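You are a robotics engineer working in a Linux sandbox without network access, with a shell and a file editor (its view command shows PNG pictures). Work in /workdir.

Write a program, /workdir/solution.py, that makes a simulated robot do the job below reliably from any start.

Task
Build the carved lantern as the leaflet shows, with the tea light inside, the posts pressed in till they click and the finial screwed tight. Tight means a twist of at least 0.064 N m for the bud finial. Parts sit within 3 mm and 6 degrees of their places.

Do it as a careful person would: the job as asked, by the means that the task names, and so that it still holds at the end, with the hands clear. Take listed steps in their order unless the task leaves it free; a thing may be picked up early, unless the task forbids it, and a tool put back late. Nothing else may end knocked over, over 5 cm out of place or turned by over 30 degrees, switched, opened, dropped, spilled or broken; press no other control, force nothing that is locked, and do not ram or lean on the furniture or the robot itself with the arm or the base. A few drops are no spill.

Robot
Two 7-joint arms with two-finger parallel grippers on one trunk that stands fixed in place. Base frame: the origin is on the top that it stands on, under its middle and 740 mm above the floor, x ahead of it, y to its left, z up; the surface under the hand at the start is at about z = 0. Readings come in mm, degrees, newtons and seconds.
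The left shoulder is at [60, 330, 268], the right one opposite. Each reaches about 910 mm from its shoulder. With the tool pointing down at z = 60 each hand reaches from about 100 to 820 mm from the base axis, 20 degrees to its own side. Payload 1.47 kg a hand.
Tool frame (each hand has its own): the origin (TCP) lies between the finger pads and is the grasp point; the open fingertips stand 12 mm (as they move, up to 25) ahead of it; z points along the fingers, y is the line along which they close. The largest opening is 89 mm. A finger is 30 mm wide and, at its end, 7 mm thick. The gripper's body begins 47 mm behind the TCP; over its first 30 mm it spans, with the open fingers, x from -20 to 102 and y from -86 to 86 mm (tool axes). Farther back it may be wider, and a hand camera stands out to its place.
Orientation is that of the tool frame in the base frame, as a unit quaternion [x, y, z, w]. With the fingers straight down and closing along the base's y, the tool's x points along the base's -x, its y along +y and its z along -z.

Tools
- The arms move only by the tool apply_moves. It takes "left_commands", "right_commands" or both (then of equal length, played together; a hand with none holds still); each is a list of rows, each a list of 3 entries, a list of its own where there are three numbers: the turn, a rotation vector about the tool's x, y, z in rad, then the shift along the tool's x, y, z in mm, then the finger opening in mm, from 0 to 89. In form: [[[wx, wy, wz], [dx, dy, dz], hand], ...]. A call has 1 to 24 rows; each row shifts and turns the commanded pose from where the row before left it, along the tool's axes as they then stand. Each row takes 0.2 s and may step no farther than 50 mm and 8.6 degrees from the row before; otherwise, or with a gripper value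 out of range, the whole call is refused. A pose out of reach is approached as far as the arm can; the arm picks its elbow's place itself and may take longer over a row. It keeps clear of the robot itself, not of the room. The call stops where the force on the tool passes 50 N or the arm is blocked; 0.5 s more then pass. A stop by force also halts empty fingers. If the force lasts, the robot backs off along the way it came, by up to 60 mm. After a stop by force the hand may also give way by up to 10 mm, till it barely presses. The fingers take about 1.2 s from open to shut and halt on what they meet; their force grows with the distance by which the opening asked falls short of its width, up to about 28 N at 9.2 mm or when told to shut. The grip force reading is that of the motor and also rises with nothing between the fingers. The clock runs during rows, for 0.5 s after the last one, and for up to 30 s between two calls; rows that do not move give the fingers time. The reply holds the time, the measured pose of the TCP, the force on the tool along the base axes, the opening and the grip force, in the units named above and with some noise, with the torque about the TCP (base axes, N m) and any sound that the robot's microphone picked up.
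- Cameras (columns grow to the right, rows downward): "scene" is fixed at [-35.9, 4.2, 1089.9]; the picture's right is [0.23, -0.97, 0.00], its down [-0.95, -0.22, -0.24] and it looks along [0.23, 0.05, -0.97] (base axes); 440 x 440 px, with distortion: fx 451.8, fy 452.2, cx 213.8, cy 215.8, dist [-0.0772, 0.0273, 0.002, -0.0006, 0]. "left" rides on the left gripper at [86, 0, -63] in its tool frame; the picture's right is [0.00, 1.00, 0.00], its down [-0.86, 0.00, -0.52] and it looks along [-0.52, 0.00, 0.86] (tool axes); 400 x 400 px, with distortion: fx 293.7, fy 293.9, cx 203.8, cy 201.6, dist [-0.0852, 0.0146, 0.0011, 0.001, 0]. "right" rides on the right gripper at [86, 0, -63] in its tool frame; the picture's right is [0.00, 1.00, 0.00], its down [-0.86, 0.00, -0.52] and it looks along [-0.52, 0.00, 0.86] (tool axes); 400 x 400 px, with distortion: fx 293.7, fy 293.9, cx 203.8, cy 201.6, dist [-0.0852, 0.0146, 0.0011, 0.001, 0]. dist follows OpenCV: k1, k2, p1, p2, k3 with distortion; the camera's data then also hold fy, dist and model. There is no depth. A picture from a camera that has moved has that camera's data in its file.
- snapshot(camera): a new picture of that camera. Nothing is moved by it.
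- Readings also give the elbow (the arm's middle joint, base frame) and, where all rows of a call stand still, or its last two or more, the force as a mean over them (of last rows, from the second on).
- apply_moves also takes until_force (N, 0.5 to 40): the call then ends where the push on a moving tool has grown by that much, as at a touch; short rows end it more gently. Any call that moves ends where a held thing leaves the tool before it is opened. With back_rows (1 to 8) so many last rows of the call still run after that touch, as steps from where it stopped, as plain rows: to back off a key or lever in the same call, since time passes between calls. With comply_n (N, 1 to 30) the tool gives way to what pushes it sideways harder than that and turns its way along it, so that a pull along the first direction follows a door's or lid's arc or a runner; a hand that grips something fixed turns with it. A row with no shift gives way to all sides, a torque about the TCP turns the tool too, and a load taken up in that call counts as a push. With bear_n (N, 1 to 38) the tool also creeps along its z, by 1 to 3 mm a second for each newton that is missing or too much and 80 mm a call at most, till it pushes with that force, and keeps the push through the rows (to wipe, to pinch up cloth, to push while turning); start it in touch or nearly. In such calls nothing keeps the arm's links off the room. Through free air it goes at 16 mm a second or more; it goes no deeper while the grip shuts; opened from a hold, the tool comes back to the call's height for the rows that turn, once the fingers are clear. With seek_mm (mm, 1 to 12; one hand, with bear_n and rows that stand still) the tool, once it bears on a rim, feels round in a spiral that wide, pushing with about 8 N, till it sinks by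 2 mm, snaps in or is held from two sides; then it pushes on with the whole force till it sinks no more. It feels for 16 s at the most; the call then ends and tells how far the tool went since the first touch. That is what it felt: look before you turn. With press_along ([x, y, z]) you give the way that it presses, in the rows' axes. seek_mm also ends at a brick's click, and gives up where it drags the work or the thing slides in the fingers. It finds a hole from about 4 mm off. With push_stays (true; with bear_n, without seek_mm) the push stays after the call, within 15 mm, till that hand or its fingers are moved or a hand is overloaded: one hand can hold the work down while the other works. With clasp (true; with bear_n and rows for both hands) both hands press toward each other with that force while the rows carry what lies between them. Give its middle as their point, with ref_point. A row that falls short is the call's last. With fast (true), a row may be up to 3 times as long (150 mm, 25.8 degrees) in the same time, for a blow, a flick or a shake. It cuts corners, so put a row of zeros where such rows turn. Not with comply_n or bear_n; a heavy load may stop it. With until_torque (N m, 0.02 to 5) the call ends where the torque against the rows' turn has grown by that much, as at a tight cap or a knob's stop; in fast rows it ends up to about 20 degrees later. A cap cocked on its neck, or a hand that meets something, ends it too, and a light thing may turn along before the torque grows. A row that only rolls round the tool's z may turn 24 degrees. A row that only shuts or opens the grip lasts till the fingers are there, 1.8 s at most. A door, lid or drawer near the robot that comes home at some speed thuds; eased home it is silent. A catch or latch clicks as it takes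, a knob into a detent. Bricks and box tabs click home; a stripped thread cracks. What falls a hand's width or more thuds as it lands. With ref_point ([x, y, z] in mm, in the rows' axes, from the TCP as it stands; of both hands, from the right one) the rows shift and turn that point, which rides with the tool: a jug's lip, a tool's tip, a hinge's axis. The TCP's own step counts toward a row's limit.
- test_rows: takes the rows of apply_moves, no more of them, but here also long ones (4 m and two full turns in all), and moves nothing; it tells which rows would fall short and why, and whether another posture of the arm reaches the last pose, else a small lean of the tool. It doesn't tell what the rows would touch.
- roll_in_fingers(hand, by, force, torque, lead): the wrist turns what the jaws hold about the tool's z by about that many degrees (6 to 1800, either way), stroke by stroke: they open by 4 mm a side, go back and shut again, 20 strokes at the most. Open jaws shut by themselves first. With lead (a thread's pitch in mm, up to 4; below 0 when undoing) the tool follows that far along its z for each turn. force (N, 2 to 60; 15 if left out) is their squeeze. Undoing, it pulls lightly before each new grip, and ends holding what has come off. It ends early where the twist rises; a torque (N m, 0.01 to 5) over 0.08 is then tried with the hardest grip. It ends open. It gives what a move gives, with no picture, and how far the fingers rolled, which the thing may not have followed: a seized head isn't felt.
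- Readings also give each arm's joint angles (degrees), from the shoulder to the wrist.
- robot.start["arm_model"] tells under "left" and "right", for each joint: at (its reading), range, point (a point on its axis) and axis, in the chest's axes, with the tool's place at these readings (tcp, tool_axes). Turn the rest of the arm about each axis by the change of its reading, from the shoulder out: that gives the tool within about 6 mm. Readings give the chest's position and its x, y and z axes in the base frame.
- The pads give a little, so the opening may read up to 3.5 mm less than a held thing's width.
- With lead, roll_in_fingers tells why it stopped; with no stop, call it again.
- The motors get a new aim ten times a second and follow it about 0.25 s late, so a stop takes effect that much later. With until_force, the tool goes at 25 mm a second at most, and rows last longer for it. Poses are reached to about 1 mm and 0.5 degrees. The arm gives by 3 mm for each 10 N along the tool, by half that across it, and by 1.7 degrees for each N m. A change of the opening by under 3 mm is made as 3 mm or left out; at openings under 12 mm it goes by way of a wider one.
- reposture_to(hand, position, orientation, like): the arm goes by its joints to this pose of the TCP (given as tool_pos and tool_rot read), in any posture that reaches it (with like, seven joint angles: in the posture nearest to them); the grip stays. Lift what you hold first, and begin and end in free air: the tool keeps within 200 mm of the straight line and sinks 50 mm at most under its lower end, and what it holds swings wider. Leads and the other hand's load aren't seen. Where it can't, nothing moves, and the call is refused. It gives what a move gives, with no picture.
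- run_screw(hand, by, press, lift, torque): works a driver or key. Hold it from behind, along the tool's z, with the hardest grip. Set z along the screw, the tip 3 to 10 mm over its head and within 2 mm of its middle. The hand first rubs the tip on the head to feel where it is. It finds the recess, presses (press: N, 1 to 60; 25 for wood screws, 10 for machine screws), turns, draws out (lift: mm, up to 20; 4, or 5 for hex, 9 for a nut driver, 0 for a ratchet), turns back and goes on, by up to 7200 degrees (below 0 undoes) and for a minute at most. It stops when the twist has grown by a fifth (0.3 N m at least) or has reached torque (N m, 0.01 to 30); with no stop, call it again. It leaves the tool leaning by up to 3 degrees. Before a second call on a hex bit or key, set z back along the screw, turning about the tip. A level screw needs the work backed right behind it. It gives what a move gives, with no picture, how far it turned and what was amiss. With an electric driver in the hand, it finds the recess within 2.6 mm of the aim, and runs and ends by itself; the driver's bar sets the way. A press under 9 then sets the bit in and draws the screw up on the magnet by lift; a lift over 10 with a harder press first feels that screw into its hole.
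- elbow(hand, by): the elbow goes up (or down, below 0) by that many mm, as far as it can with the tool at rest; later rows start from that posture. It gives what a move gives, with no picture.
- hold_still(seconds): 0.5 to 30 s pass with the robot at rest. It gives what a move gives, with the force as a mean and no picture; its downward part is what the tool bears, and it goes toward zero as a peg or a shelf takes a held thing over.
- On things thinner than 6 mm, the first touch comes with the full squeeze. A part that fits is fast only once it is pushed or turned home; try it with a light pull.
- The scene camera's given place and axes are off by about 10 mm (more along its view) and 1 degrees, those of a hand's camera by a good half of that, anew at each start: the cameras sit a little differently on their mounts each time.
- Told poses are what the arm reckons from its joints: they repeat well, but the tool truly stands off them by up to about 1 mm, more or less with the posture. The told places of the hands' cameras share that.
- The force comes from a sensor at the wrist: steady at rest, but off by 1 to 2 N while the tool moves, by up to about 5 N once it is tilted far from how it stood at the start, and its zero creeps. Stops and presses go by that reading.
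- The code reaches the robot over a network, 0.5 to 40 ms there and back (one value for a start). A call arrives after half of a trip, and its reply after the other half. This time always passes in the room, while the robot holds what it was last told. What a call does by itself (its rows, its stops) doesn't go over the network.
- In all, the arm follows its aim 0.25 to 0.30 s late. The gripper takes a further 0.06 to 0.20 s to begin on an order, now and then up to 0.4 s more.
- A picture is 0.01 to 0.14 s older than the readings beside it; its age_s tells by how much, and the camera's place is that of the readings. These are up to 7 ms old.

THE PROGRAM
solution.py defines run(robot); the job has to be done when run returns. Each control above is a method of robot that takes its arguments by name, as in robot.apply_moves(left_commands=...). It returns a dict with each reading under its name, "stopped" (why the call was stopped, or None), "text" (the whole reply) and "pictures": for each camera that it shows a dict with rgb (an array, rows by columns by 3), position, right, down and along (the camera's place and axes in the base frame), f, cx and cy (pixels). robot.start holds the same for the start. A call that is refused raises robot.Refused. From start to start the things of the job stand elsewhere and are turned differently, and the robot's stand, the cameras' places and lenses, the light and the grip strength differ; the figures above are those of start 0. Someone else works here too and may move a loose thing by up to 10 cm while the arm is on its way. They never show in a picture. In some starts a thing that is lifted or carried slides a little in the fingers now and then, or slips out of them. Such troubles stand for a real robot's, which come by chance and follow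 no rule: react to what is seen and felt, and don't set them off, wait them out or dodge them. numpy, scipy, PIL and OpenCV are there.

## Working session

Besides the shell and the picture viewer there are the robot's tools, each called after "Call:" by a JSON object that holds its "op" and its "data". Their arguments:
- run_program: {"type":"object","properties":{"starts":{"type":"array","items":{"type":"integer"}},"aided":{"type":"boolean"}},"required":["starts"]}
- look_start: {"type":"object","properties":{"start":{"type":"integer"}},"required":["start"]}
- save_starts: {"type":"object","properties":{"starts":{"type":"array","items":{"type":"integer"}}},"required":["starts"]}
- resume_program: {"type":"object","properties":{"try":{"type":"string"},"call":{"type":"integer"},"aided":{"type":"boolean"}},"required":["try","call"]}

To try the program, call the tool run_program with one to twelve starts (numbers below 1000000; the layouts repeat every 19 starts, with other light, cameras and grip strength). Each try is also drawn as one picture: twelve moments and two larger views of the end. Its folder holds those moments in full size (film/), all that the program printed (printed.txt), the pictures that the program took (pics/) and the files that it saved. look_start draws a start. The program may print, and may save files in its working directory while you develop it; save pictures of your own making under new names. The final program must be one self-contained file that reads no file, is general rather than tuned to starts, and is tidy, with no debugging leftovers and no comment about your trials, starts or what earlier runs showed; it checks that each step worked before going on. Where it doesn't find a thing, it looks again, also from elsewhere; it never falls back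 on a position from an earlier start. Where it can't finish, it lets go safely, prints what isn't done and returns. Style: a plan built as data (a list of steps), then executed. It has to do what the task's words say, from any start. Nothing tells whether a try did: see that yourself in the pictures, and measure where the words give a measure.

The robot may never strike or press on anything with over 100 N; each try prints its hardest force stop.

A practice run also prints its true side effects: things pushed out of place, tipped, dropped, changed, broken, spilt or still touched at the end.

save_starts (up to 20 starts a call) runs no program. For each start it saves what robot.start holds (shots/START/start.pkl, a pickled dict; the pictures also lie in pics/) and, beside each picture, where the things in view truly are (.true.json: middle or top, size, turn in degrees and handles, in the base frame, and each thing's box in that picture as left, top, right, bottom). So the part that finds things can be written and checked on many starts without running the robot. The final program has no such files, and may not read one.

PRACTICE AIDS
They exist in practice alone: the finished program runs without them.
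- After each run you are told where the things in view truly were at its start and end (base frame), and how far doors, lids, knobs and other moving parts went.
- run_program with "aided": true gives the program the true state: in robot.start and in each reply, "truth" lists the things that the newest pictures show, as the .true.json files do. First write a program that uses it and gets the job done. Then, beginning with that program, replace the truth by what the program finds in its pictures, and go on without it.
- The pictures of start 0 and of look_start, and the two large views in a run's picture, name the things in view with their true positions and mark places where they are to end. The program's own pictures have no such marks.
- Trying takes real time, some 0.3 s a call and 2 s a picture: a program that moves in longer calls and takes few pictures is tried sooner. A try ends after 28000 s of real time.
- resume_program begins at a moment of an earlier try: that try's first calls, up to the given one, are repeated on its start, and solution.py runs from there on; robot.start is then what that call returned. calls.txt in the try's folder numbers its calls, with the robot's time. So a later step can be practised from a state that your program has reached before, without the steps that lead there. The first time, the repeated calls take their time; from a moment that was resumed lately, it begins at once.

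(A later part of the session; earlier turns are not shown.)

```bash
cd /workdir && cat src/c_view.py src/d_hand.py
```

```text
# ---------------------------------------------------------------- pictures and model fitting

# The hand camera's nominal pose in the tool frame.
MOUNT = placed(pitched(-31.06) @ at(yaw=90), (86, 0, -63))


class View:
    """A picture of a hand camera, with the pose of the tool that it rode on."""

    def __init__(self, picture, tool_position, width, mount):
        self.rgb = np.asarray(picture["rgb"], np.float32)
        self.focal = np.array([picture["f"], picture["fy"]])
        self.middle = np.array([picture["cx"], picture["cy"]])
        self.dist = np.asarray(picture["dist"], float)
        told = np.eye(4)
        told[:3, :3] = Rotation.from_matrix(
            np.column_stack([picture["right"], picture["down"], picture["along"]])).as_matrix()
        self.tool = placed(told @ inv(MOUNT), tool_position)
        self.mount = mount
        self.fingers = moved(finger_shape(width), self.tool).solids
        smooth = cv2.GaussianBlur(self.rgb, (0, 0), 1.0)
        scale = 8 * (cv2.GaussianBlur(self.rgb.mean(axis=2), (0, 0), 2.5) + 25)[..., None]
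        gx, gy = cv2.Sobel(smooth, -1, 1, 0) / scale, cv2.Sobel(smooth, -1, 0, 1) / scale
        self.tensor = np.stack([(gx * gx).sum(2), 2 * (gx * gy).sum(2), (gy * gy).sum(2)], axis=-1)

    @property
    def camera(self):
        return self.tool @ self.mount

    @property
    def eye(self):
        return self.camera[:3, 3]

    def project(self, points):
        local = (points - self.eye) @ self.camera[:3, :3]
        depth = np.maximum(local[..., 2], 1e-3)
        x, y = np.clip(local[..., 0] / depth, -1.5, 1.5), np.clip(local[..., 1] / depth, -1.5, 1.5)
        k1, k2, p1, p2, k3 = self.dist
        r2 = x * x + y * y
        radial = 1 + r2 * (k1 + r2 * (k2 + r2 * k3))
        bent = [x * radial + 2 * p1 * x * y + p2 * (r2 + 2 * x * x),
                y * radial + 2 * p2 * x * y + p1 * (r2 + 2 * y * y)]
        return np.stack(bent, axis=-1) * self.focal + self.middle

    def on_level(self, pixels, z):
        """Where the rays through these pixels meet the level z."""
        matrix = np.array([[self.focal[0], 0, self.middle[0]], [0, self.focal[1], self.middle[1]], [0, 0, 1]])
        flat = cv2.undistortPoints(np.reshape(pixels, (-1, 1, 2)).astype(float), matrix, self.dist)[:, 0]
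        rays = np.c_[flat, np.ones(len(flat))] @ self.camera[:3, :3].T
        return self.eye + rays * ((z - self.eye[2]) / rays[:, 2:])

    def inside(self, pixels, margin=4):
        size = np.array(self.rgb.shape[1::-1])
        return ((pixels > margin) & (pixels < size - 1 - margin)).all(axis=-1)

    def hidden(self, points, solids, grow=0.0):
        """Which of the points lie behind one of the solids, grown by that much."""
        rays = self.eye - points
        out = np.zeros(len(points), bool)
        for planes in solids:
            gap = points @ planes[:, :3].T + planes[:, 3] - grow
            rate = rays @ planes[:, :3].T
            cross = -gap / np.where(np.abs(rate) < 1e-9, 1e-9, rate)
            enter = np.where(rate < 0, cross, 0).max(axis=1).clip(min=0)
            out |= enter < np.where(rate >= 0, cross, 1).min(axis=1).clip(max=1)
        return out

    def visible(self, shape, frame, others):
        """The edge samples of the shape that show at that pose."""
        world = moved(shape, frame)
        e = world.edges
        rays = unit(self.eye - e[:, :3])
        first, second = (e[:, 6:9] * rays).sum(1), (e[:, 9:12] * rays).sum(1)
        keep = (first * second < 0) | ((e[:, 12] > 0) & (np.minimum(first, second) > 0.12))
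        keep &= self.inside(self.project(e[:, :3])) & (np.abs((e[:, 3:6] * rays).sum(1)) < 0.985)
        index = np.flatnonzero(keep)
        points = e[index, :3]
        lost = self.hidden(points, world.solids, -0.2) | self.hidden(points, self.fingers)
        lost |= self.hidden(points + 2 * rays[index], others, 0.6)
        return shape.edges[index[~lost]]

    def traces(self, edges, frames):
        """Pixels and picture normals of edge samples, for one pose or a stack of them."""
        turn = np.swapaxes(frames[..., :3, :3], -1, -2)
        points = edges[:, :3] @ turn + frames[..., None, :3, 3]
        pixels = self.project(points)
        along = unit(self.project(points + edges[:, 3:6] @ turn) - pixels)
        return pixels, np.stack([-along[..., 1], along[..., 0]], axis=-1)

    def support(self, edges, frames):
        """How well the picture's edges agree with the samples, summed for each pose."""
        pixels, normals = self.traces(edges, frames)
        cells = np.clip(np.rint(pixels).astype(int), 0, np.array(self.rgb.shape[1::-1]) - 1)
        xx, xy, yy = np.moveaxis(self.tensor[cells[..., 1], cells[..., 0]], -1, 0)
        nx, ny = normals[..., 0], normals[..., 1]
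        across = np.maximum(xx * nx * nx + xy * nx * ny + yy * ny * ny, 0)
        strength = np.sqrt(across) - np.sqrt(np.maximum(xx + yy - across, 0))
        return (np.tanh(strength.clip(min=0) / 0.1) * self.inside(pixels)).sum(axis=-1)

    def nearest_edges(self, pixels, normals, span):
        """Offset along each normal to the picture's edge, and that edge's contrast."""
        offsets = steps(span + 1.5, 0.5)
        tangents = normals[:, ::-1] * (1, -1)
        profile = 0
        for side in (-0.8, 0.0, 0.8):
            spots = (pixels + side * tangents)[:, None] + offsets[:, None] * normals[:, None]
            profile += cv2.remap(self.rgb, spots.astype(np.float32), None, cv2.INTER_CUBIC,
                                 borderMode=cv2.BORDER_REPLICATE) / 3
        slope = norm(profile[:, 3:] - profile[:, :-3], axis=2)
        places = (offsets[3:] + offsets[:-3])[1:-1] / 2
        before, here, after = slope[:, :-2], slope[:, 1:-1], slope[:, 2:]
        peaks = here * (here >= before) * (here > after)
        best = (peaks * np.exp(-0.5 * (places / (0.7 * span)) ** 2)).argmax(axis=1)
        pick = np.arange(len(best)), best
        bend = np.minimum(before[pick] - 2 * here[pick] + after[pick], -1e-6)
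        shift = places[best] + 0.5 * np.clip(0.5 * (before[pick] - after[pick]) / bend, -0.5, 0.5)
        return shift, peaks[pick] / (profile.mean(axis=(1, 2)) + 25)


# score: the share of the visible edge samples that the pictures confirm; count: how many those are.
Fit = namedtuple("Fit", "pose score count information")
INDEPENDENT_SAMPLES = 25        # neighbouring samples err alike, so more than these add nothing


def nudges(grid, pivot):
    """A stack of small motions about the pivot: all combinations of the six coordinates' values."""
    values = np.array(list(itertools.product(*[np.atleast_1d(v) for v in grid])), float)
    out = np.tile(np.eye(4), (len(values), 1, 1))
    out[:, :3, :3] = Rotation.from_rotvec(values[:, 3:], degrees=True).as_matrix()
    out[:, :3, 3] = values[:, :3] + pivot - out[:, :3, :3] @ np.asarray(pivot, float)
    return out


def search(views, shape, frame, grid, others=(), pivot=(0, 0, 0)):
    """The pose on a grid round this one at which the shape's edges show best."""
    frames = frame @ nudges(grid, pivot)
    total = np.zeros(len(frames))
    for view in views:
        edges = view.visible(shape, frame, others)
        edges = edges[::1 + len(edges) // 220]
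        for start in range(0, len(frames), 1000):
            total[start:start + 1000] += view.support(edges, frames[start:start + 1000])
    return frames[total.argmax()] if total.any() else frame


def refine(views, shape, frame, slack, others=(), pivot=(0, 0, 0), prior=None):
    """Fit the shape's edges to the pictures. slack: how far each coordinate may be off the prior."""
    slack = np.array(slack, float)
    free = np.flatnonzero(slack)
    centre = pose(pivot)
    start = (frame if prior is None else prior) @ centre
    state = coords(inv(start) @ frame @ centre)
    state[slack == 0] = 0

    def current(values):
        return start @ pose(values[:3], values[3:]) @ inv(centre)

    good, information = np.zeros(0, bool), np.zeros((len(free), len(free)))
    for span in (4.0, 3.0, 2.0, 1.5):
        gaps, slopes, contrasts = [], [], []
        now = current(state)
        probes = [current(state + 0.01 * np.eye(6)[k]) for k in free]
        for view in views:
            edges = view.visible(shape, now, others)
            if len(edges):
                pixels, normals = view.traces(edges, now)
                gap, contrast = view.nearest_edges(pixels, normals, span)
                shifts = [view.project(carry(probe, edges[:, :3])) - pixels for probe in probes]
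                slopes.append(np.column_stack([(shift * normals).sum(1) / 0.01 for shift in shifts]))
                gaps.append(gap)
                contrasts.append(contrast)
        if not gaps:
            break
        gap, slope, contrast = np.concatenate(gaps), np.vstack(slopes), np.concatenate(contrasts)
        trust = np.clip((contrast - 0.04) / 0.16, 0, 1)
        trust *= 2 * min(1.0, INDEPENDENT_SAMPLES / max(trust.sum(), 1.0))
        change = np.zeros(len(free))
        for width in span * np.array([0.8, 0.5, 0.35, 0.25, 0.25]):
            weight = trust / (1 + ((gap - slope @ change) / width) ** 2) ** 2
            information = slope.T @ (slope * weight[:, None])
            change = np.linalg.solve(information + np.diag(slack[free] ** -2.0),
                                     slope.T @ (weight * gap) - state[free] / slack[free] ** 2)
        state[free] += change
        good = (np.abs(gap - slope @ change) < 0.8) & (contrast > 0.08)
    return Fit(current(state), good.mean() if len(good) else 0.0, int(good.sum()), information)



def follow(views, shape, frame, slack, grid, others=()):
    """Fit a shape that has most likely stayed where it was, but may have moved as far as the grid reaches."""
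    stayed = refine(views, shape, frame, slack, others)
    loose = [limit if np.ndim(values) == 0 else 3.0 for limit, values in zip(slack, grid)]
    shifted = refine(views, shape, search(views, shape, frame, grid, others), loose, others)
    print("   follow", coords(inv(frame) @ stayed.pose), round(stayed.score, 2), stayed.count, "|", coords(inv(frame) @ shifted.pose), round(shifted.score, 2), shifted.count)  # dev
    return shifted if shifted.score > stayed.score + 0.15 else stayed

# ---------------------------------------------------------------- the hands

def twist_and_swing(tool):
    """A tool's orientation as its yaw and the rotation vector by which it then leans."""
    upright = tool @ DOWN
    _, _, z, w = Rotation.from_matrix(upright[:3, :3]).as_quat()
    yaw = wrap(math.degrees(2 * math.atan2(z, w)))
    return yaw, coords(at(yaw=-yaw) @ upright)[3:]


def tool_at(position, yaw, pitch=0.0, roll=0.0):
    """A tool pointing down; at yaw 0 its camera is on the -x side, and a pitch above 0 lifts the camera."""
    return placed(at(yaw=yaw) @ pose(turn=(roll, pitch, 0)) @ DOWN, position)


class Hand:
    """One arm with its gripper and camera."""

    def __init__(self, robot, readings, side):
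        self.robot, self.readings, self.side = robot, readings, side
        self.sign = 1 if side == "left" else -1
        self.shoulder = np.array([60.0, 330.0 * self.sign])
        self.mount = MOUNT
        self.opening = 89.0
        self.aim = self.tool
        self.heard = ""
        self.load = None                # the thing that it holds
        self.held = None                # that thing's pose in the tool frame

    def read(self, name):
        return np.array(self.readings[f"{self.side}_{name}"], float)

    @property
    def tool(self):
        return pose(self.read("tool_pos"), Rotation.from_quat(self.read("tool_rot")).as_rotvec(degrees=True))

    @property
    def width(self):
        return float(self.read("gripper_width"))

    def call(self, control, **arguments):
        reply = getattr(self.robot, control)(**arguments)
        self.readings.update(reply)
        self.heard += " ".join(line for line in reply["text"].splitlines() if line.startswith("heard"))
        return reply

    def look(self):
        picture = self.robot.snapshot(camera=self.side)["pictures"][self.side]
        return View(picture, self.read("tool_pos"), self.width, self.mount)

    def polar(self, tool):
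        """Distance and bearing from the shoulder, and the wrist's turn from 'camera outward'."""
        offset = tool[:2, 3] - self.shoulder
        bearing = math.degrees(math.atan2(offset[1], offset[0]))
        return norm(offset), bearing, wrap(twist_and_swing(tool)[0] - bearing + 180)

    def rows(self, poses):
        moves = [coords(inv(a) @ b) for a, b in zip([self.aim] + poses, poses)]
        return [[np.radians(m[3:]).tolist(), m[:3].tolist(), float(self.opening)] for m in moves]

    def play(self, poses, **options):
        """Run through the poses. Returns why the arm stopped, or None."""
        for first in range(0, len(poses), 24):
            part, start = poses[first:first + 24], self.aim
            stopped = self.call("apply_moves", **{self.side + "_commands": self.rows(part)}, **options)["stopped"]
            self.aim = part[-1]
            if stopped:
                way = unit(self.aim[:3, 3] - start[:3, 3])
                along = placed(self.aim, start[:3, 3] + way * (way @ (self.tool[:3, 3] - start[:3, 3])))
                off = coords(inv(along) @ self.tool)
                self.aim = along if norm(off[:3]) < 3 and norm(off[3:]) < 2 else self.tool
                return stopped
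        return None

    def move(self, poses):
        """Run through the poses in free air, and check that the tool got there."""
        stopped = self.play(poses)
        off = coords(inv(self.aim) @ self.tool)
        if stopped or norm(off[:3]) > 4 or norm(off[3:]) > 3:
            self.aim = self.tool
            raise Failed(f"the {self.side} hand did not get to where it was sent ({stopped or 'out of reach'})")
        self.aim = self.aim @ pose(0.35 * off[:3], 0.35 * off[3:])

    def straight(self, goal, step=40.0, start=None):
        start = self.aim if start is None else start
        turn = coords(inv(start) @ goal)[3:]
        shift = goal[:3, 3] - start[:3, 3]
        count = max(1, math.ceil(norm(shift) / step), math.ceil(norm(turn) / 8))
        return [placed(start @ pose(turn=turn * k / count), start[:3, 3] + shift * k / count)
                for k in range(1, count + 1)]

    def arc(self, goal, start=None):
        """Poses on a way round the shoulder that keeps the wrist off the ends of its range."""
        start = self.aim if start is None else start
        ends = np.array([np.r_[self.polar(t), t[2, 3], twist_and_swing(t)[1]] for t in (start, goal)])
        wrist = self.sign * self.read("joint angles")[6]
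        if abs(ends[0, 2]) > 140 and abs(wrist) > 100:
            ends[0, 2] = wrist + wrap(ends[0, 2] - wrist)
        for count in itertools.count(1):
            poses = []
            for radius, bearing, twist, z, *swing in np.linspace(*ends, count + 1):
                spot = at(*self.shoulder, z, bearing) @ at(radius)
                poses.append(spot @ at(yaw=twist - 180) @ pose(turn=swing) @ DOWN)
            moves = np.array([coords(inv(a) @ b) for a, b in zip(poses, poses[1:])])
            if norm(moves[:, :3], axis=1).max() < 42 and norm(moves[:, 3:], axis=1).max() < 8.3:
                return poses[1:]

    def route(self, goal, height, start=None):
        """Poses that go up to the height, across, and down to the goal."""
        start = self.aim if start is None else start
        up = placed(start, (*start[:2, 3], max(height, start[2, 3])))
        over = placed(goal, (*goal[:2, 3], max(height, goal[2, 3])))
        poses = self.straight(up, start=start) if up[2, 3] > start[2, 3] + 1 else []
        poses += self.arc(over, up)
        return poses + (self.straight(goal, start=over) if over[2, 3] > goal[2, 3] + 1 else [])

    def reaches(self, poses):
        """Whether the arm can run through the poses."""
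        few = poses[::-math.ceil(len(poses) / 24)][::-1]
        return "fall short" not in self.robot.test_rows(**{self.side + "_commands": self.rows(few)})["text"]

    def go(self, goal, height):
        self.move(self.route(goal, height))

    def line(self, goal, step=40.0):
        self.move(self.straight(goal, step))

    def lifted(self, by):
        return at(z=by) @ self.aim

    def grip(self, width):
        self.opening = width
        self.play([self.aim])

    def lower(self, by, force, step=2.0):
        """Go down by that much, or until the push has grown by the force. Returns whether it touched."""
        return self.play(self.straight(self.lifted(-by), step), until_force=force) is not None

    def seek(self, width, force):
        """Bear on a rim and feel round for the way in."""
        self.play([self.aim] * 2, bear_n=force, seek_mm=width)
        self.aim = self.tool

    def force(self):
        """The mean force on the resting tool."""
        self.call("hold_still", seconds=0.5)
        return self.read("ft_force")

    def facing(self, target, yaw, pitch, distance, aside=(0.0, 0.0)):
        """The tool's pose from which the camera sees the target at that distance."""
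        tool = tool_at((0, 0, 0), yaw, pitch)
        return placed(tool, np.asarray(target, float) - carry(tool @ self.mount, (*aside, distance)))

    def outward(self, position):
        """The yaw at which the camera is on the side away from the shoulder."""
        return self.polar(pose(position))[1] + 180
```

```bash
cd /workdir && cat src/e_find.py src/f_calib.py src/g_bench.py
```

```text
# ---------------------------------------------------------------- finding things on the table

# Colours as log(red / green), log(blue / green) and log(green), each less that of the table.
REDWOOD, DARK_WOOD, PALE_WOOD = (0.55, -0.07, 0.0), (0.34, 0.07, -0.35), (0.29, -0.12, 0.3)
BRASS, GILT, WAX = (0.36, -0.92, 0.1), (0.37, -0.6, 0.4), (0.12, 0.12, 0.85)
COLOUR_SPREAD = (0.1, 0.16, 0.45)
TABLE_CHROMA = (-0.05, -0.23)

CELL = 3.0
CELLS = np.stack(np.meshgrid(np.arange(30, 720, CELL), steps(690, CELL), indexing="ij"), axis=-1)


class Thing:
    """Something on the table. pose is None while its place is unknown."""

    def __init__(self, name, shape, colour=None, symmetry=90, rests=(np.eye(4),)):
        self.name, self.shape, self.colour = name, shape, colour
        self.symmetry = symmetry        # the turn about its axis after which it looks the same; 0 if round
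        self.rests = rests              # the ways in which it can lie on the table
        self.pose = None
        self.rack = None                # the rack that it stands in
        self.seat = None                # its pose on the base, once it is part of the lantern


def overhead(view, z):
    """The colours that the view shows at level z over the table's cells, and which cells it shows."""
    points = np.dstack([CELLS, np.full(CELLS.shape[:2], z)])
    pixels = view.project(points).astype(np.float32)
    seen = view.inside(pixels)
    seen[seen] = ~view.hidden(points[seen], view.fingers, 2)
    red, green, blue = np.log(cv2.remap(cv2.blur(view.rgb, (2, 2)), pixels, None, cv2.INTER_LINEAR) + 6).T
    colours = np.stack([red - green, blue - green, green]).T
    table = np.r_[TABLE_CHROMA, 0]
    for radius in (0.17, 0.12, 0.08, 0.08):
        bare = seen & (norm(colours[..., :2] - table[:2], axis=2) < radius)
        table = np.median(colours[bare], axis=0) if bare.any() else table
    return colours - table, seen


def stencil(shape):
    """A filter that responds to a patch with the shape's outline."""
    outline = shape.edges[:, 1::-1] / CELL
    half = int(np.abs(outline).max()) + 6
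    inner = np.zeros((2 * half + 1,) * 2, np.uint8)
    cv2.fillConvexPoly(inner, cv2.convexHull(np.rint(16 * (outline + half)).astype(np.int32)), 1, shift=4)
    ring = cv2.dilate(inner, np.ones((9, 9))) - cv2.dilate(inner, np.ones((3, 3)))
    return (inner / inner.sum() - 0.7 * ring / ring.sum()).astype(np.float32)


def patches(view, thing, rest, allowed):
    """Poses at which a patch has the thing's colour and outline, each with its likeness."""
    shape = moved(thing.shape, rest)
    colours, seen = overhead(view, min(22.0, 0.8 * shape.edges[:, 2].max()))
    likeness = seen * np.exp(-0.5 * (((colours - thing.colour) / COLOUR_SPREAD) ** 2).sum(axis=2))
    if likeness.max() < 0.5:
        return
    period = thing.symmetry if lean_of(rest) < 1 else 360
    yaws = np.arange(0, max(1, min(period, 180)), 10)
    responses = np.stack([cv2.filter2D(likeness, -1, stencil(moved(shape, at(yaw=yaw)))) for yaw in yaws])
    best = responses.max(axis=0) * allowed
    for _ in range(3):
        cell = np.unravel_index(best.argmax(), best.shape)
        if best[cell] < 0.17:
            return
        for yaw in np.arange(yaws[responses[:, cell[0], cell[1]].argmax()], max(period, 1), 180):
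            yield at(*CELLS[cell], 0, yaw), best[cell]
        best = best * (norm(CELLS - CELLS[cell], axis=2) > 45)


def settle(views, shape, spot, others, reach, turn):
    """Fit a shape that stands level near the spot; it may be off by reach and by turn."""
    grid = (steps(reach, max(1.5, reach / 7)),) * 2 + (0, 0, 0, steps(turn, max(2, turn / 5)))
    spot = search(views, shape, spot, grid, others)
    return refine(views, shape, spot, (4, 4, 0, 0, 0, 4 if turn else 0), others)


def find(views, thing, others, allowed=True):
    """The pose at which the views agree best that the thing lies, or None."""
    poses, scores = [], []
    for view, rest in itertools.product(views, thing.rests):
        shape = moved(thing.shape, rest)
        for spot, likeness in patches(view, thing, rest, allowed):
            fit = settle([view], shape, spot, others, 12, 10 if thing.symmetry or lean_of(rest) else 0)
            shown = view.inside(view.project(carry(fit.pose, shape.edges[:, :3]))).mean()
            poses.append(fit.pose @ rest)
            scores.append(fit.score * shown * min(1.0, 0.4 + likeness) * (fit.count > 15))
    if max(scores, default=0) < 0.5:
        return None
    poses, scores = np.array(poses), np.array(scores)
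    alike = (norm(poses[:, None, :3, 3] - poses[:, :3, 3], axis=2) < 25) & (poses[:, :3, 2] @ poses[:, :3, 2].T > 0.9)
    votes = (alike @ scores ** 4 + scores ** 4) * (scores >= 0.5)
    print("find", thing.name, coords(poses[votes.argmax()]), scores[votes.argmax()].round(2), votes.max().round(2), (votes * ~alike[votes.argmax()]).max().round(2))  # dev
    return poses[votes.argmax()]


def backdrop(views):
    """For each of the table's columns of cells, the x at which the leaflets that lean at the back begin."""
    white, other = np.zeros((2, *CELLS.shape[:2]), bool)
    for view in views:
        colours, seen = overhead(view, 0)
        pale = (norm(colours[..., :2] - WAX[:2], axis=2) < 0.2) & (colours[..., 2] > 0.35)
        pale = cv2.morphologyEx(pale.astype(np.uint8), cv2.MORPH_CLOSE, np.ones((3, 5))) > 0
        white |= seen & pale
        other |= seen & ~cv2.dilate(pale.astype(np.uint8), np.ones((5, 3))).astype(bool)
    sheets = cv2.morphologyEx((white & ~other & (CELLS[..., 0] > 300)).astype(np.uint8), cv2.MORPH_OPEN, np.ones((1, 21)))
    sheets = cv2.dilate(sheets, np.ones((1, 15)))
    return np.where(sheets, CELLS[..., 0], CELLS[-1, 0, 0]).min(axis=0)


def bare_spots(views):
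    """Places on the table with nothing on or near them."""
    bare = np.zeros(CELLS.shape[:2], bool)
    for view in views:
        colours, seen = overhead(view, 0)
        bare |= seen & (norm(colours[..., :2], axis=2) < 0.2) & (colours[..., 2] < 0.6)
    bare = cv2.morphologyEx(bare.astype(np.uint8), cv2.MORPH_CLOSE, np.ones((3, 3)))
    clear = CELL * cv2.distanceTransform(bare, cv2.DIST_L2, 3) > 50
    clear &= (np.abs(CELLS[..., 0] - 340) < 190) & (np.abs(CELLS[..., 1]) < 560)
    return list(CELLS[::10, ::10][clear[::10, ::10]])

# ---------------------------------------------------------------- camera calibration

# Wrist turn, pitch, distance and the base's place off the picture's middle.
CALIBRATION_VIEWS = ((-110, 31, 250, (70, -45)), (-110, 0, 250, (-60, -30)), (-40, -8, 270, (0, 20)),
                     (-40, 31, 250, (-75, -50)), (40, 31, 250, (0, 50)), (40, 5, 250, (70, -50)),
                     (110, -8, 270, (0, -40)), (110, 31, 250, (-70, -45)))


def solve_mount(sightings, base):
    """The camera's pose on the tool and the base's pose that agree best with all sightings.

    A sighting holds the tool's pose, the base's pose in the camera's frame and that fit's information.
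    """
    top = at(z=BASE_TOP)
    arm_error = np.diag(np.array([0.3, 0.3, 0.3, 0.08, 0.08, 0.08]) ** 2)
    whiten = [inv(np.linalg.cholesky(inv(information + 1e-3 * np.eye(6)) + arm_error))
              for _, _, information in sightings]

    def poses(values):
        return MOUNT @ pose(values[:3], values[3:6]), base @ at(values[6], values[7], 0, values[8])

    def misfit(values):
        mount, where = poses(values)
        gaps = [w @ coords(inv(tool @ mount @ seen @ top) @ where @ top)
                for w, (tool, seen, _) in zip(whiten, sightings)]
        return np.r_[np.concatenate(gaps), values / np.array([6, 6, 6, 0.7, 0.7, 0.7, 30, 30, 10])]

    result = least_squares(misfit, np.zeros(9), loss="soft_l1", f_scale=2.0)
    return (*poses(result.x), np.abs(result.fun[:-9]).max())


def sight_base(view, base, others, reach):
    grid = (steps(reach, 1.5), steps(reach, 1.5), steps(reach / 2, 8), 0, 0, steps(reach / 4, 2))
    rough = search([view], BASE, base, grid, others)
    rough = refine([view], BASE, rough, (5, 5, 10, 1, 1, 3), others, (0, 0, BASE_TOP))
    fit = refine([view], joined(MORTISES, block((-65, 65), (-65, 65), (0, BASE_TOP))), rough.pose,
                 (5, 5, 10, 3, 3, 3), others, (0, 0, BASE_TOP))
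    if rough.score > 0.55 and fit.score > 0.7 and fit.count > 60:
        return view.tool, inv(view.camera) @ fit.pose, fit.information
    return None


def calibrate(hand, base, others):
    """Find the camera's true place on the hand from views of the bare base. Returns the base's pose."""
    sightings, worst = [], 0.0
    views = CALIBRATION_VIEWS[::1 if hand.polar(hand.aim)[2] < 0 else -1]
    for twist, pitch, distance, aside in views:
        middle = carry(base, (0, 0, BASE_TOP))
        tool = hand.facing(middle, hand.outward(middle) + twist, pitch, distance, aside)
        while tool[2, 3] < 180:
            distance += 10
            tool = hand.facing(middle, hand.outward(middle) + twist, pitch, distance, aside)
        if not hand.reaches(hand.route(tool, 180)):
            continue
        hand.go(tool, 180)
        sighting = sight_base(hand.look(), base, others, 8 if len(sightings) > 2 else 20)
        if sighting:
            sightings.append(sighting)
            hand.mount, base, worst = solve_mount(sightings, base)
        print("calib", hand.side, bool(sighting), coords(inv(MOUNT) @ hand.mount), coords(base), worst)  # dev
    if len(sightings) < 5 or worst > 6:
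        raise Failed(f"the {hand.side} camera could not be calibrated")
    return base



# ---------------------------------------------------------------- the table with all that is on it

SURVEY_SPOTS = ((200, 10, 50), (400, 90, 0), (400, 360, 0), (260, 520, 0))      # x, y and wrist turn, left hand
SURVEY_HEIGHT = 470.0
HIGH = 330.0            # a tool at this height passes over everything
LEAFLET_TOP, LEAFLET_SLOPE = 275.0, 0.5


def racked(rack, part, z):
    return joined(rack, *[moved(part, at(slot, 0, z)) for slot in RACK_SLOTS])


class Bench:
    """The hands, the things of the job and what is known of their places."""

    def __init__(self, robot):
        readings = dict(robot.start)
        self.hands = [Hand(robot, readings, side) for side in ("left", "right")]
        self.base = Thing("base", joined(BASE, opening(circle(24.5, BASE_TOP, 36))), REDWOOD)
        self.base.seat = np.eye(4)
        self.cup = Thing("cup", CUP, BRASS, 0)
        self.light = Thing("tea light", LIGHT, WAX, 0)
        self.frame = Thing("top frame", FRAME, REDWOOD)
        self.roof = Thing("roof", ROOF, DARK_WOOD)
        self.finial = Thing("finial", FINIAL, GILT, 0, (pose((22.5, 0, 14.5), (0, -90, 0)), np.eye(4)))
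        self.posts = [Thing(f"post {k}", POST, REDWOOD) for k in (1, 2, 3, 4)]
        self.panels = [Thing(f"panel {k}", PANEL, PALE_WOOD, 180) for k in (1, 2, 3, 4)]
        self.post_rack = Thing("post rack", racked(POST_RACK, POST, 6), PALE_WOOD, 180)
        self.panel_rack = Thing("panel rack", racked(PANEL_RACK, PANEL, 4), PALE_WOOD, 180)
        self.things = [self.base, self.frame, self.roof, self.panel_rack, self.post_rack, self.cup, self.light,
                       self.finial, *self.posts, *self.panels]
        self.leaflets = np.full(CELLS.shape[1], CELLS[-1, 0, 0])
        self.spots = []

    def solids(self, *but):
        """The bodies of all things whose places are known, but those named."""
        return [body for thing in self.things if thing.pose is not None and thing not in but
                for body in moved(thing.shape, thing.pose).solids]

    def park(self, hand):
        spot = (250, 560 * hand.sign, HIGH)
        if norm(hand.aim[:3, 3] - spot) > 10:
            hand.go(tool_at(spot, hand.outward(spot)), HIGH)

    def use(self, hand):
        """Make room for this hand."""
        self.park(self.hands[hand is self.hands[0]])

    def overview(self, spots):
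        """Pictures straight down on the table, by each hand on its own side."""
        views = []
        for hand in sorted(self.hands, key=lambda h: h.sign * h.aim[1, 3]):
            self.use(hand)
            outside = hand.sign * hand.aim[1, 3] > 400
            for x, y, twist in spots[::-1 if outside else 1]:
                spot = (x, y * hand.sign, 0)
                tool = hand.facing(spot, hand.outward(spot) + twist * hand.sign, 31, SURVEY_HEIGHT)
                if hand.reaches(hand.route(tool, HIGH)):
                    hand.go(tool, HIGH)
                    views.append((hand, hand.look()))
        return views

    def survey(self):
        shots = self.overview(SURVEY_SPOTS)
        views = [view for _, view in shots]
        for thing in self.things[:5]:
            thing.pose = find(views, thing, ())
        for hand in sorted(self.hands, key=lambda h: h.sign * h.aim[1, 3]):
            self.use(hand)
            self.base.pose = calibrate(hand, self.base.pose, self.solids(self.base))
        for hand, view in shots:
            view.mount = hand.mount
        self.leaflets, self.spots = backdrop(views), bare_spots(views)
        for thing in self.things[1:8]:
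            thing.pose = find(views, thing, self.solids(thing))
        for rack, shape, parts, z in ((self.post_rack, POST_RACK, self.posts, 6), (self.panel_rack, PANEL_RACK, self.panels, 4)):
            rack.pose = settle(views, rack.shape, rack.pose, self.solids(rack), 3, 2).pose
            rack.shape = shape
            for part, slot in zip(parts, RACK_SLOTS):
                part.pose, part.rack = rack.pose @ at(slot, 0, z), rack
```

```bash
cd /workdir && cat src/h_job.py; cat dev/rec.py dev/x3.py dev/x4.py dev/x5.py dev/dv.py dev/build.py
```

```text
# ---------------------------------------------------------------- the job

class Moved(Failed):
    """A thing is not where the plan had it."""


# pose: the tool in the thing's frame; opening: of the fingers before they shut; width: of what they then hold;
# back: how far behind the grip the hand pauses for a look.
Grip = namedtuple("Grip", "pose opening width back")

POLE = block((-90, 75), (-55, 55), (0, 1200))
COLUMNS = [moved(turned((58, 0), (58, 330), count=12), at(60, y)) for y in (330, -330)]
FIXTURES = joined(POLE, *COLUMNS).solids

# Sideways offsets with which a part is offered to its place, one for each attempt.
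OFFERS = ((0, 0), (0, 0), (0.7, 0), (0, 0.7), (-0.7, 0), (0, -0.7), (0, 0), (1, 1), (-1, -1), (1, -1), (-1, 1),
          (1.5, 0), (-1.5, 0), (0, 1.5), (0, -1.5))


def grips_from_above(z, step, opening, width, back, y=0.0):
    return [Grip(at(yaw=yaw) @ tool_at((0, y, z), flip), opening, width, back)
            for yaw in range(0, 360, step) for flip in ((0, 180) if y else (0,))]


class Job(Bench):

    # ------------------------------------------------------------ room and reach

    def room(self, points, solids):
        """The least distance from the points to the solids, the robot's stand and the leaflets."""
        foot = np.interp(points[:, 1], CELLS[0, :, 1], self.leaflets)
        gaps = [np.maximum(0.9 * (foot + LEAFLET_SLOPE * points[:, 2] - points[:, 0]), points[:, 2] - LEAFLET_TOP)]
        gaps += [(points @ planes[:, :3].T + planes[:, 3]).max(axis=1) for planes in solids + FIXTURES]
        return min(gap.min() for gap in gaps)

    def outline(self, hand):
        """Points on the hand and its load, in the tool frame."""
        if hand.load is None:
            return hand_points(hand.opening)
        return np.vstack([hand_points(hand.width), carry(hand.held, hand.load.shape.edges[::3, :3])])

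    def strain(self, hand, tool, opening, solids):
        """How awkward it is to come down to this pose of the tool; infinite where that can't be done."""
        radius, _, twist = hand.polar(tool @ at(z=-247))
        if abs(twist) > 150 or radius > 720:
            return math.inf
        points = carry(tool, hand_points(opening))
        shifts = (0, 0, 0), (0, 0, 30), (0, 0, 90), -55 * tool[:3, 2]
        room = self.room(np.vstack([points + shift for shift in shifts]), solids)
        if room < 3:
            return math.inf
        return (twist / 120) ** 4 + (radius / 520) ** 4 + (170 / radius) ** 4 + (max(0.0, 20 - room) / 8) ** 2

    def choose(self, thing, grips, goals):
        """The hand, grip and goal with which the thing is carried most easily."""
        solids, options = self.solids(thing), []
        for hand in self.hands:
            picks = [(self.strain(hand, thing.pose @ grip.pose, grip.opening, solids), grip) for grip in grips]
            for cost, grip in sorted(picks, key=lambda pick: pick[0])[:6]:
                for goal in goals if cost < math.inf else ():
                    total = cost + self.strain(hand, goal @ grip.pose, grip.width + 16, solids)
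                    options.append((total + 0.3 * (hand.sign * hand.aim[1, 3] > 550), hand, grip, goal))
        for cost, hand, grip, goal in sorted(options, key=lambda option: option[0])[:24]:
            if cost < math.inf:
                self.use(hand)
                start, end = thing.pose @ grip.pose, goal @ grip.pose
                if hand.reaches(hand.route(start, 200) + hand.route(end, end[2, 3] + 60, start)):
                    print("choose", thing.name, hand.side, round(cost, 2), np.round(hand.polar(start)), np.round(hand.polar(end)))  # dev
                    return hand, grip, goal
        raise Failed(f"there is no way to carry the {thing.name}")

    def travel(self, hand, goal):
        """Take the hand to the goal, over everything that is on the table."""
        points, solids = self.outline(hand), self.solids()
        tallest = max(carry(t.pose, t.shape.edges[:, :3])[:, 2].max() for t in self.things if t.pose is not None)
        hang = -min((points @ tool[2, :3]).min() for tool in (hand.aim, goal))
        for height in tallest + hang + np.array([25, 70, 130]):
            poses = hand.route(goal, height)
            if all(self.room(carry(tool, points), solids) > 10 for tool in poses if tool[2, 3] > height - 1):
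                break
        hand.move(poses)

    # ------------------------------------------------------------ looking

    def cover(self, hand, view, *but):
        """The solids that may hide something in the view."""
        load = moved(hand.load.shape, view.tool @ hand.held).solids if hand.load else []
        return self.solids(*but) + load

    def sight(self, hand, view, things, reach):
        """Fit things that stand together on the table to the view. Returns how far off they were, or None."""
        lead = things[0]
        spot = at(*carry(lead.pose, lead.shape.edges[:, :3]).mean(axis=0)[:2])
        shape = joined(*[moved(thing.shape, inv(spot) @ thing.pose) for thing in things])
        turns = lead.symmetry or lean_of(lead.pose) > 30
        grid = (steps(reach, 1.5), steps(reach, 1.5), 0, 0, 0, steps(reach, 1.5) if turns else 0)
        print("sight", lead.name, end="")  # dev
        fit = follow([view], shape, spot, (0.8, 0.8, 0.3, 0, 0, 0.5 * bool(turns)), grid, self.cover(hand, view, *things))
        if fit.score < 0.33 or fit.count < 15:
            return None
        for thing in things:
            thing.pose = fit.pose @ inv(spot) @ thing.pose
        return norm(fit.pose[:2, 3] - spot[:2, 3]) + 0.3 * abs(yaw_of(fit.pose))

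    def lantern(self):
        """The parts that are put together so far."""
        return [thing for thing in self.things if thing.seat is not None]

    def company(self, thing):
        """The thing, with the rack that it stands in."""
        return [thing.rack, thing] if thing.rack else [thing]

    def sight_load(self, hand, view):
        """Fit the held thing to the view: it may have slid and tipped between the fingers."""
        print("load", end="")  # dev
        fit = follow([view], moved(hand.load.shape, hand.held), view.tool, (0.5, 0.3, 0.4, 0.2, 0.3, 0.3),
                     (steps(5, 1), 0, steps(9, 1), 0, steps(6, 1), 0))
        hand.held = inv(view.tool) @ fit.pose @ hand.held

    # ------------------------------------------------------------ taking and placing

    def take(self, hand, thing, grip):
        """Pick the thing up."""
        hand.opening = grip.opening
        self.travel(hand, thing.pose @ grip.pose @ at(z=-grip.back))
        off = self.sight(hand, hand.look(), self.company(thing), 6)
        if off is None or off > 6:
            raise Moved(f"the {thing.name} is not where it was")
        goal = thing.pose @ grip.pose
        hand.line(goal @ at(z=8 - grip.back))
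        blocked = hand.play(hand.straight(goal, 8), until_force=5)
        off = self.sight(hand, hand.look(), self.company(thing), 6)
        if blocked or off is None or off > 3:
            hand.line(goal @ at(z=-grip.back))
            raise Moved(f"the fingers did not get round the {thing.name}")
        hand.grip(0)
        if abs(hand.width - grip.width) > 4:
            hand.grip(grip.opening)
            hand.line(goal @ at(z=-grip.back))
            raise Moved(f"the fingers did not get hold of the {thing.name}")
        before = inv(hand.tool) @ thing.pose
        centred = at(y=-(before @ grip.pose)[1, 3]) @ before
        if not thing.rack:
            self.spots.append(thing.pose[:2, 3])
        hand.load, hand.held, thing.pose, thing.rack = thing, centred, None, None
        hand.line(hand.lifted(25), 8)

    def offer(self, hand, seat, entry, force, standoff):
        """Lower the held part into its seat on the lantern; entry is how far above the seat it can meet a rim."""
        def tool_for(offset, height):
            return self.base.pose @ seat @ at(*offset, height) @ inv(hand.held)

        def error():
            return coords(inv(self.base.pose @ seat) @ hand.tool @ hand.held)

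        def inside():
            return error()[2] < max(2.2, entry - 6)

        for offset in OFFERS:
            if standoff:
                hand.line(tool_for(offset, entry + 25), 12)
            hand.line(tool_for(offset, entry + (25 if standoff else 4)) @ at(-standoff), 25)
            view = hand.look()
            self.sight_load(hand, view)
            self.sight(hand, view, self.lantern(), 3)
            if standoff:
                hand.line(tool_for(offset, entry + 25), 25)
            hand.line(tool_for(offset, entry + 2.5), 12)
            a = error()  # dev
            touched = hand.play(hand.straight(tool_for(offset, max(-3, entry - 9)), 1.0), until_force=3)
            print("offer", offset, a, "->", error(), bool(touched))  # dev
            if touched and not inside():
                hand.seek(2, 5)
                print("seek", error(), hand.readings["text"].splitlines()[0][:200])  # dev
            if not touched or inside():
                break
            hand.line(hand.lifted(4))
        else:
            raise Failed(f"the {hand.load.name} does not go into its place")
        hand.lower(error()[2] + 4, force, 3.0)
        print("down", error(), hand.heard)  # dev
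        return error()[2]

    def let_go(self, hand, opening, seat=None):
        thing = hand.load
        thing.seat, thing.pose = seat, hand.tool @ hand.held if seat is None else self.base.pose @ seat
        hand.load = None
        hand.grip(opening)

    def fit_part(self, thing, grips, seats, entry, force=4.0, standoff=0.0):
        hand, grip, goal = self.choose(thing, grips, [self.base.pose @ seat for seat in seats])
        seat = inv(self.base.pose) @ goal
        self.take(hand, thing, grip)
        self.travel(hand, self.base.pose @ seat @ at(z=entry + 25) @ inv(hand.held) @ at(-standoff))
        view = hand.look()
        self.sight_load(hand, view)
        if self.sight(hand, view, self.lantern(), 9) is None:
            raise Failed("the lantern is not where it was")
        self.offer(hand, seat, entry, force, standoff)
        self.let_go(hand, grip.width + 16, seat)
        hand.line(hand.lifted(grip.back), 15)
        return hand

    def press(self, hand, point, force):
        """Press down on a point with the shut fingertips. Returns the height at which they end."""
        hand.grip(0)
        tip = fingertip(0)
        hand.line(placed(hand.aim, point + (0, 0, tip + 8)))
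        hand.lower(14, 3)
        print("touch", hand.tool[2, 3] - tip)  # dev
        hand.lower(16, force, 1.0)
        print("pressed", hand.tool[2, 3] - tip, hand.read("ft_force"), hand.heard)  # dev
        hand.line(hand.lifted(25), 8)

    # ------------------------------------------------------------ the finial

    def set_down(self, hand, goal, opening):
        """Set the held thing down on the table."""
        self.travel(hand, at(z=20) @ goal @ inv(hand.held))
        self.sight_load(hand, hand.look())
        hand.line(at(z=5) @ goal @ inv(hand.held))
        hand.lower(10, 2, 1.0)
        thing = hand.load
        print("set down", coords(inv(goal) @ hand.tool @ hand.held))  # dev
        self.let_go(hand, opening)
        thing.pose = placed(goal, (*thing.pose[:2, 3], goal[2, 3]))
        hand.line(hand.aim @ at(z=-50), 10)

    def free_spots(self, thing, count):
        """The best places to set a small thing down: in the open, away from the lantern and near where it lies."""
        solids = self.solids(thing)

        def merit(spot):
            room = min(self.room(np.array([(*spot, z)]), solids) for z in (5.0, 60.0, 120.0))
            lantern = norm(spot - self.base.pose[:2, 3])
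            return min(room, 110) + min(lantern - 240, 0) - 0.1 * norm(spot - thing.pose[:2, 3]) - 1000 * (room < 45)

        chosen = []
        for spot in sorted(self.spots, key=merit, reverse=True):
            if len(chosen) < count and merit(spot) > -500 and all(norm(spot - other) > 70 for other in chosen):
                chosen.append(spot)
        return chosen

    def shift_finial(self):
        """Stand the lying finial up on a free spot; or, where it lies badly for that, lay it down better."""
        finial = self.finial
        bulb = carry(finial.pose, (0, 0, 22))
        tip = math.degrees(math.atan2(finial.pose[1, 2], finial.pose[0, 2]))

        def across(yaw, pitch):
            overlap = min(11.0, (13 - 15 * abs(math.sin(math.radians(pitch)))) / math.cos(math.radians(pitch)))
            return Grip(inv(finial.pose) @ tool_at(bulb, yaw, pitch) @ at(z=overlap - fingertip(29)), 52, 29, 55)

        slanted = across(tip + 180, -30)
        places = [at(*spot, 0, yaw) for spot in self.free_spots(finial, 6) for yaw in range(0, 360, 30)]
        try:
            hand, grip, goal = self.choose(finial, [slanted], places)
        except Failed:
            solids = self.solids(finial)
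            goals = sorted((place @ inv(at(*bulb[:2], 0, tip)) @ finial.pose for place in places), key=lambda goal: min(
                self.strain(hand, goal @ slanted.pose, slanted.opening, solids) for hand in self.hands))
            grips = [across(tip + flip, pitch) for flip in (0, 180) for pitch in (0, -15, 15, 30)]
            hand, grip, goal = self.choose(finial, grips, goals[:12])
        self.take(hand, finial, grip)
        self.set_down(hand, goal, grip.opening)

# ---- development recorder
import pickle as _pickle
np.set_printoptions(precision=2, suppress=True, linewidth=220)
class Recorder:
    def __init__(s, robot):
        s._r=robot; s.start=robot.start; s.Refused=robot.Refused; s._last=dict(robot.start); s._n=0; s._k=0; s._f=open('shots.pk','wb'); s._log=open('log.txt','w'); s.tag=''; s.hands={}
    def __getattr__(s, name):
        fn=getattr(s._r,name)
        def call(**kw):
            s._n+=1
            r=fn(**kw)
            if name=='snapshot':
                c=kw['camera']; p=dict(r['pictures'][c]); p['cam']=c; p['name']=f"c{s._n} {s.tag}"; p['truth']=r.get('truth'); p['call']=s._n
                for h in ('left','right'):
                    for k in ('tool_pos','tool_rot','gripper_width'): p[h+'_'+k]=s._last[h+'_'+k]
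                if c in s.hands: p['mount']=s.hands[c].mount
                _pickle.dump(p,s._f); s._f.flush(); print(s._n,'snap',c,'#',s._k,file=s._log); s._k+=1
            elif name=='test_rows': print(s._n,'test',r['text'][:200],file=s._log)
            else:
                s._last.update(r); h=kw.get('hand') or ('left' if 'left_commands' in kw else 'right' if 'right_commands' in kw else getattr(s,'_h','left')); s._h=h
                T=pose(r[h+'_tool_pos'],Rotation.from_quat(r[h+'_tool_rot']).as_rotvec(degrees=True)); y,sw=twist_and_swing(T)
                ex=[l[:160] if not l.startswith('stopped in row') or 'as much as was asked' not in l else 'TOUCH' for l in r['text'].split('\n') if not l.startswith(('left_','right_','chest','time','truth','left joints','right joints'))]
                o={k:v for k,v in kw.items() if 'commands' not in k and k!='hand'}
                s.line=f"{s._n} t{r['time']} {name[:5]} {h[0]} {T[:3,3]} y{y:.1f} {sw[:2]} F{r[h+'_ft_force']} T{r[h+'_ft_torque']} w{r[h+'_gripper_width']} g{r[h+'_grasp_force']} J7 {r[h+'_joint angles'][6]} el{r[h+'_elbow'][2]:.0f} {o or ''} {ex or ''}"
                print(s.line,file=s._log); s._log.flush()
            return r
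        return call

def _state(b):
    return dict(things={t.name:(t.pose,t.seat,t.shape if 'rack' in t.name else None) for t in b.things},leaflets=b.leaflets,spots=b.spots,readings={k:v for k,v in b.hands[0].readings.items() if k not in ('pictures','truth')},
        hands=[dict(mount=h.mount,aim=h.aim,opening=h.opening,held=h.held,load=h.load and h.load.name) for h in b.hands])
def save_state(robot,b,tag):
    st=_state(b); st['things']={k:(p,s,None if sh is None else tuple(sh)) for k,(p,s,sh) in st['things'].items()}
    _pickle.dump(st,open(f'state_{robot._n}.pk','wb')); print(f'== state {robot._n} {tag}'); print(f'== state {robot._n} {tag}',file=robot._log)
def load_state(robot,b,run,call):
    import glob
    st=_pickle.load(open(glob.glob(f'/workdir/runs/{run}/state_{call}.pk')[0],'rb')); robot._n=call
    for t in b.things:
        t.pose,t.seat,sh=st['things'][t.name]
        if sh is not None: t.shape=Shape(*sh)
    for r,ps in ((b.post_rack,b.posts),(b.panel_rack,b.panels)):
        for p in ps: p.rack=r if p.pose is not None and p.seat is None and lean_of(p.pose)<5 else None
    b.leaflets=st['leaflets']; b.spots=st.get('spots',[]); b.hands[0].readings.update(st['readings']); robot._last.update(st['readings'])
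    for h,d in zip(b.hands,st['hands']):
        h.__dict__.update(d); h.load=next((t for t in b.things if t.name==d['load']),None)
def run(robot):
    robot=Recorder(robot); b=Bench(robot); L,R=b.hands; robot.hands={'left':L,'right':R}
    b.survey(); b.use(L); L.play([L.aim]); save_state(robot,b,'surveyed')
    for t in b.things: print(t.name,coords(t.pose))
    print(b.leaflets[::12])
    def shot(h,p,tw,pitch,d,tag,aside=(0,0)):
        T=h.facing(p,h.outward(p)+tw,pitch,d,aside); robot.tag=tag
        if h.reaches(h.route(T,200)): h.go(T,200); h.look()
        else: print('skip',tag)
    p=carry(b.finial.pose,(0,0,22))
    for tw,pi in ((0,31),(60,10),(-90,0),(120,0)): shot(L,p,tw,pi,140,'finial',(0,-25))
    p=carry(b.roof.pose,(0,0,45))
    for tw,pi in ((0,31),(60,-15),(130,-20),(0,-20)): shot(L,p,tw,pi,190,'roof',(0,-20))
    shot(L,carry(b.cup.pose,(0,0,10)),-20,0,200,'cup',(0,-40))
    # side views of the left gripper
    L.go(tool_at((330,120,300),180),330)
    for w in (89,30):
        L.grip(w); p=(330,120,360)
        for yaw,pi in ((-100,-50),(-30,-50)):
            T=R.facing(p,yaw+180,pi,330); robot.tag=f'side {w}'
            if R.reaches(R.route(T,330)): R.go(T,330); R.look()
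            else: print('skip side',yaw)
def run(robot):
    global OFFERS
    robot=Recorder(robot); b=Job(robot); L,R=b.hands; robot.hands={'left':L,'right':R}
    load_state(robot,b,'012_start26',132); b.base.seat=np.eye(4)
    def mark(h,tag): h.heard=''; save_state(robot,b,tag)
    turns=lambda step:[at(yaw=a) for a in range(0,360,step)]
    O=OFFERS; T=[(1.3,0),(0,1.3),(-1,-1),(-1.5,0.7)]
    for k,p in enumerate(b.posts):
        OFFERS=(T[k],)+O
        h=b.fit_part(p,grips_from_above(106,90,42,22,65),[at(yaw=90*k)@at(46,46,10)@t for t in turns(90)],16,6)
        b.press(h,carry(p.pose,(0,0,135)),26); mark(h,'post')
    for k,p in enumerate(b.panels):
        OFFERS=((1.4*(-1)**k,0),)+O
        h=b.fit_part(p,[Grip(tool_at((0,0,108),a),26,6,45) for a in (90,-90)],[at(yaw=90*k)@at(46,0,26)@t for t in turns(180)],109,5); mark(h,'panel')
    OFFERS=O
    h=b.fit_part(b.frame,grips_from_above(28,90,58,29.5,60,46.25),[at(z=135)@t for t in turns(90)],10,8,60); mark(h,'frame')
    h=b.fit_part(b.roof,grips_from_above(72,15,55,23.5,60),[at(z=142)@t for t in turns(90)],7,8,110); mark(h,'roof')
def run(robot):
    robot=Recorder(robot); b=Job(robot); L,R=b.hands; robot.hands={'left':L,'right':R}
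    load_state(robot,b,'015_start26',352); f=b.finial
    def mark(h,tag): h.heard=''; save_state(robot,b,tag)
    top=140.5+65.5
    h,g,goal=b.choose(f,grips_from_above(34,15,55,29,60),[b.base.pose@at(0,0,top,a) for a in range(0,360,30)]); seat=inv(b.roof.pose)@goal
    b.take(h,f,g)
    b.travel(h,goal@at(z=30)@inv(h.held)); v=h.look(); b.sight_load(h,v); b.sight(h,v,[b.roof],6)
    err=lambda: coords(inv(b.roof.pose@seat)@h.tool@h.held)
    h.line(b.roof.pose@seat@at(z=14)@inv(h.held))
    print(h.lower(12,3,1.0),err()); h.look(); h.play([h.aim]); mark(h,'on stud')
    for k in range(5):
        r=h.call('roll_in_fingers',hand=h.side,by=270,lead=2.0,torque=0.1); h.aim=h.tool
        print(err(),[l for l in r['text'].splitlines() if not l.startswith(('left','right','chest','truth'))],[k for k in r if not k.startswith(('left','right'))],r['stopped'])
        h.opening=40; h.play([h.aim]); h.look()
        if r['stopped']: break
    h.play([h.aim]); mark(h,'turned')
import sys, glob, pickle, json, os, time
ROOT='/workdir/'
for f in sorted(glob.glob(ROOT+'src/*.py')): exec(compile(open(f).read(),f,'exec'),globals())
np.set_printoptions(precision=2,suppress=True,linewidth=200)
def mkview(p,mount=MOUNT,w=None):
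    c=p['cam']; v=View(p,p[c+'_tool_pos'],p.get(c+'_gripper_width',89) if w is None else w,mount); v.name=p.get('name',''); return v
def draw(v,items,sc=2,crop=None,others=(),gain=1.0,label='',size=None):
    im=np.clip(v.rgb[:,:,::-1]*gain,0,255).astype(np.uint8); x0=y0=0
    tr=[]
    for shape,T in items:
        e=v.visible(shape,T,others)
        if len(e): px,n=v.traces(e,T); g,c=v.nearest_edges(px,n,1.5); tr.append((px,(np.abs(g)<0.8)&(c>0.08)))
    if crop and tr:
        a=np.vstack([t[0] for t in tr]); c=(a.min(0)+a.max(0))/2; h=int(min(200,(a.max(0)-a.min(0)).max()/2+12))
        x0,y0=np.clip((c-h).astype(int),0,400-2*h); im=im[y0:y0+2*h,x0:x0+2*h]; sc=crop/(2*h)
    im=cv2.resize(im,(crop or int(400*sc),)*2,interpolation=cv2.INTER_CUBIC)
    if crop and not tr: sc=crop/400
    for px,ok in tr:
        for q,o in zip((px-(x0,y0)+0.5)*sc-0.5,ok): cv2.circle(im,tuple(int(t) for t in np.rint(q)),1,(0,255,0) if o else (255,80,0),-1)
    im=im[::-1,::-1].copy(); cv2.putText(im,label or getattr(v,'name',''),(3,14),0,0.45,(0,255,255),1); return im
def sheet(ims,cols,name='a'):
    ims=list(ims)
    while len(ims)%cols: ims.append(np.zeros_like(ims[0]))
    cv2.imwrite(ROOT+f'out/{name}.png',np.vstack([np.hstack(ims[i:i+cols]) for i in range(0,len(ims),cols)]))
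def load(run,start='*'):
    d=glob.glob(ROOT+f'runs/{int(run):03d}_start{start}')[0]; out=[]
    with open(d+'/shots.pk','rb') as f:
        while True:
            try: out.append(pickle.load(f))
            except EOFError: return out
import sys, glob, re
src=''.join(open(f).read() for f in sorted(glob.glob('/workdir/src/*.py')))
if sys.argv[1]=='final':
    src=''.join(l for l in src.splitlines(True) if not l.rstrip().endswith('# dev')).rstrip()+'\n'
    src=re.sub(r'\n{4,}','\n\n\n',src)
else:
    src+=open('/workdir/dev/rec.py').read()+open(sys.argv[1]).read()
open('/workdir/solution.py','w').write(src); compile(src,'s','exec'); print(len(src.splitlines()),'lines')
```

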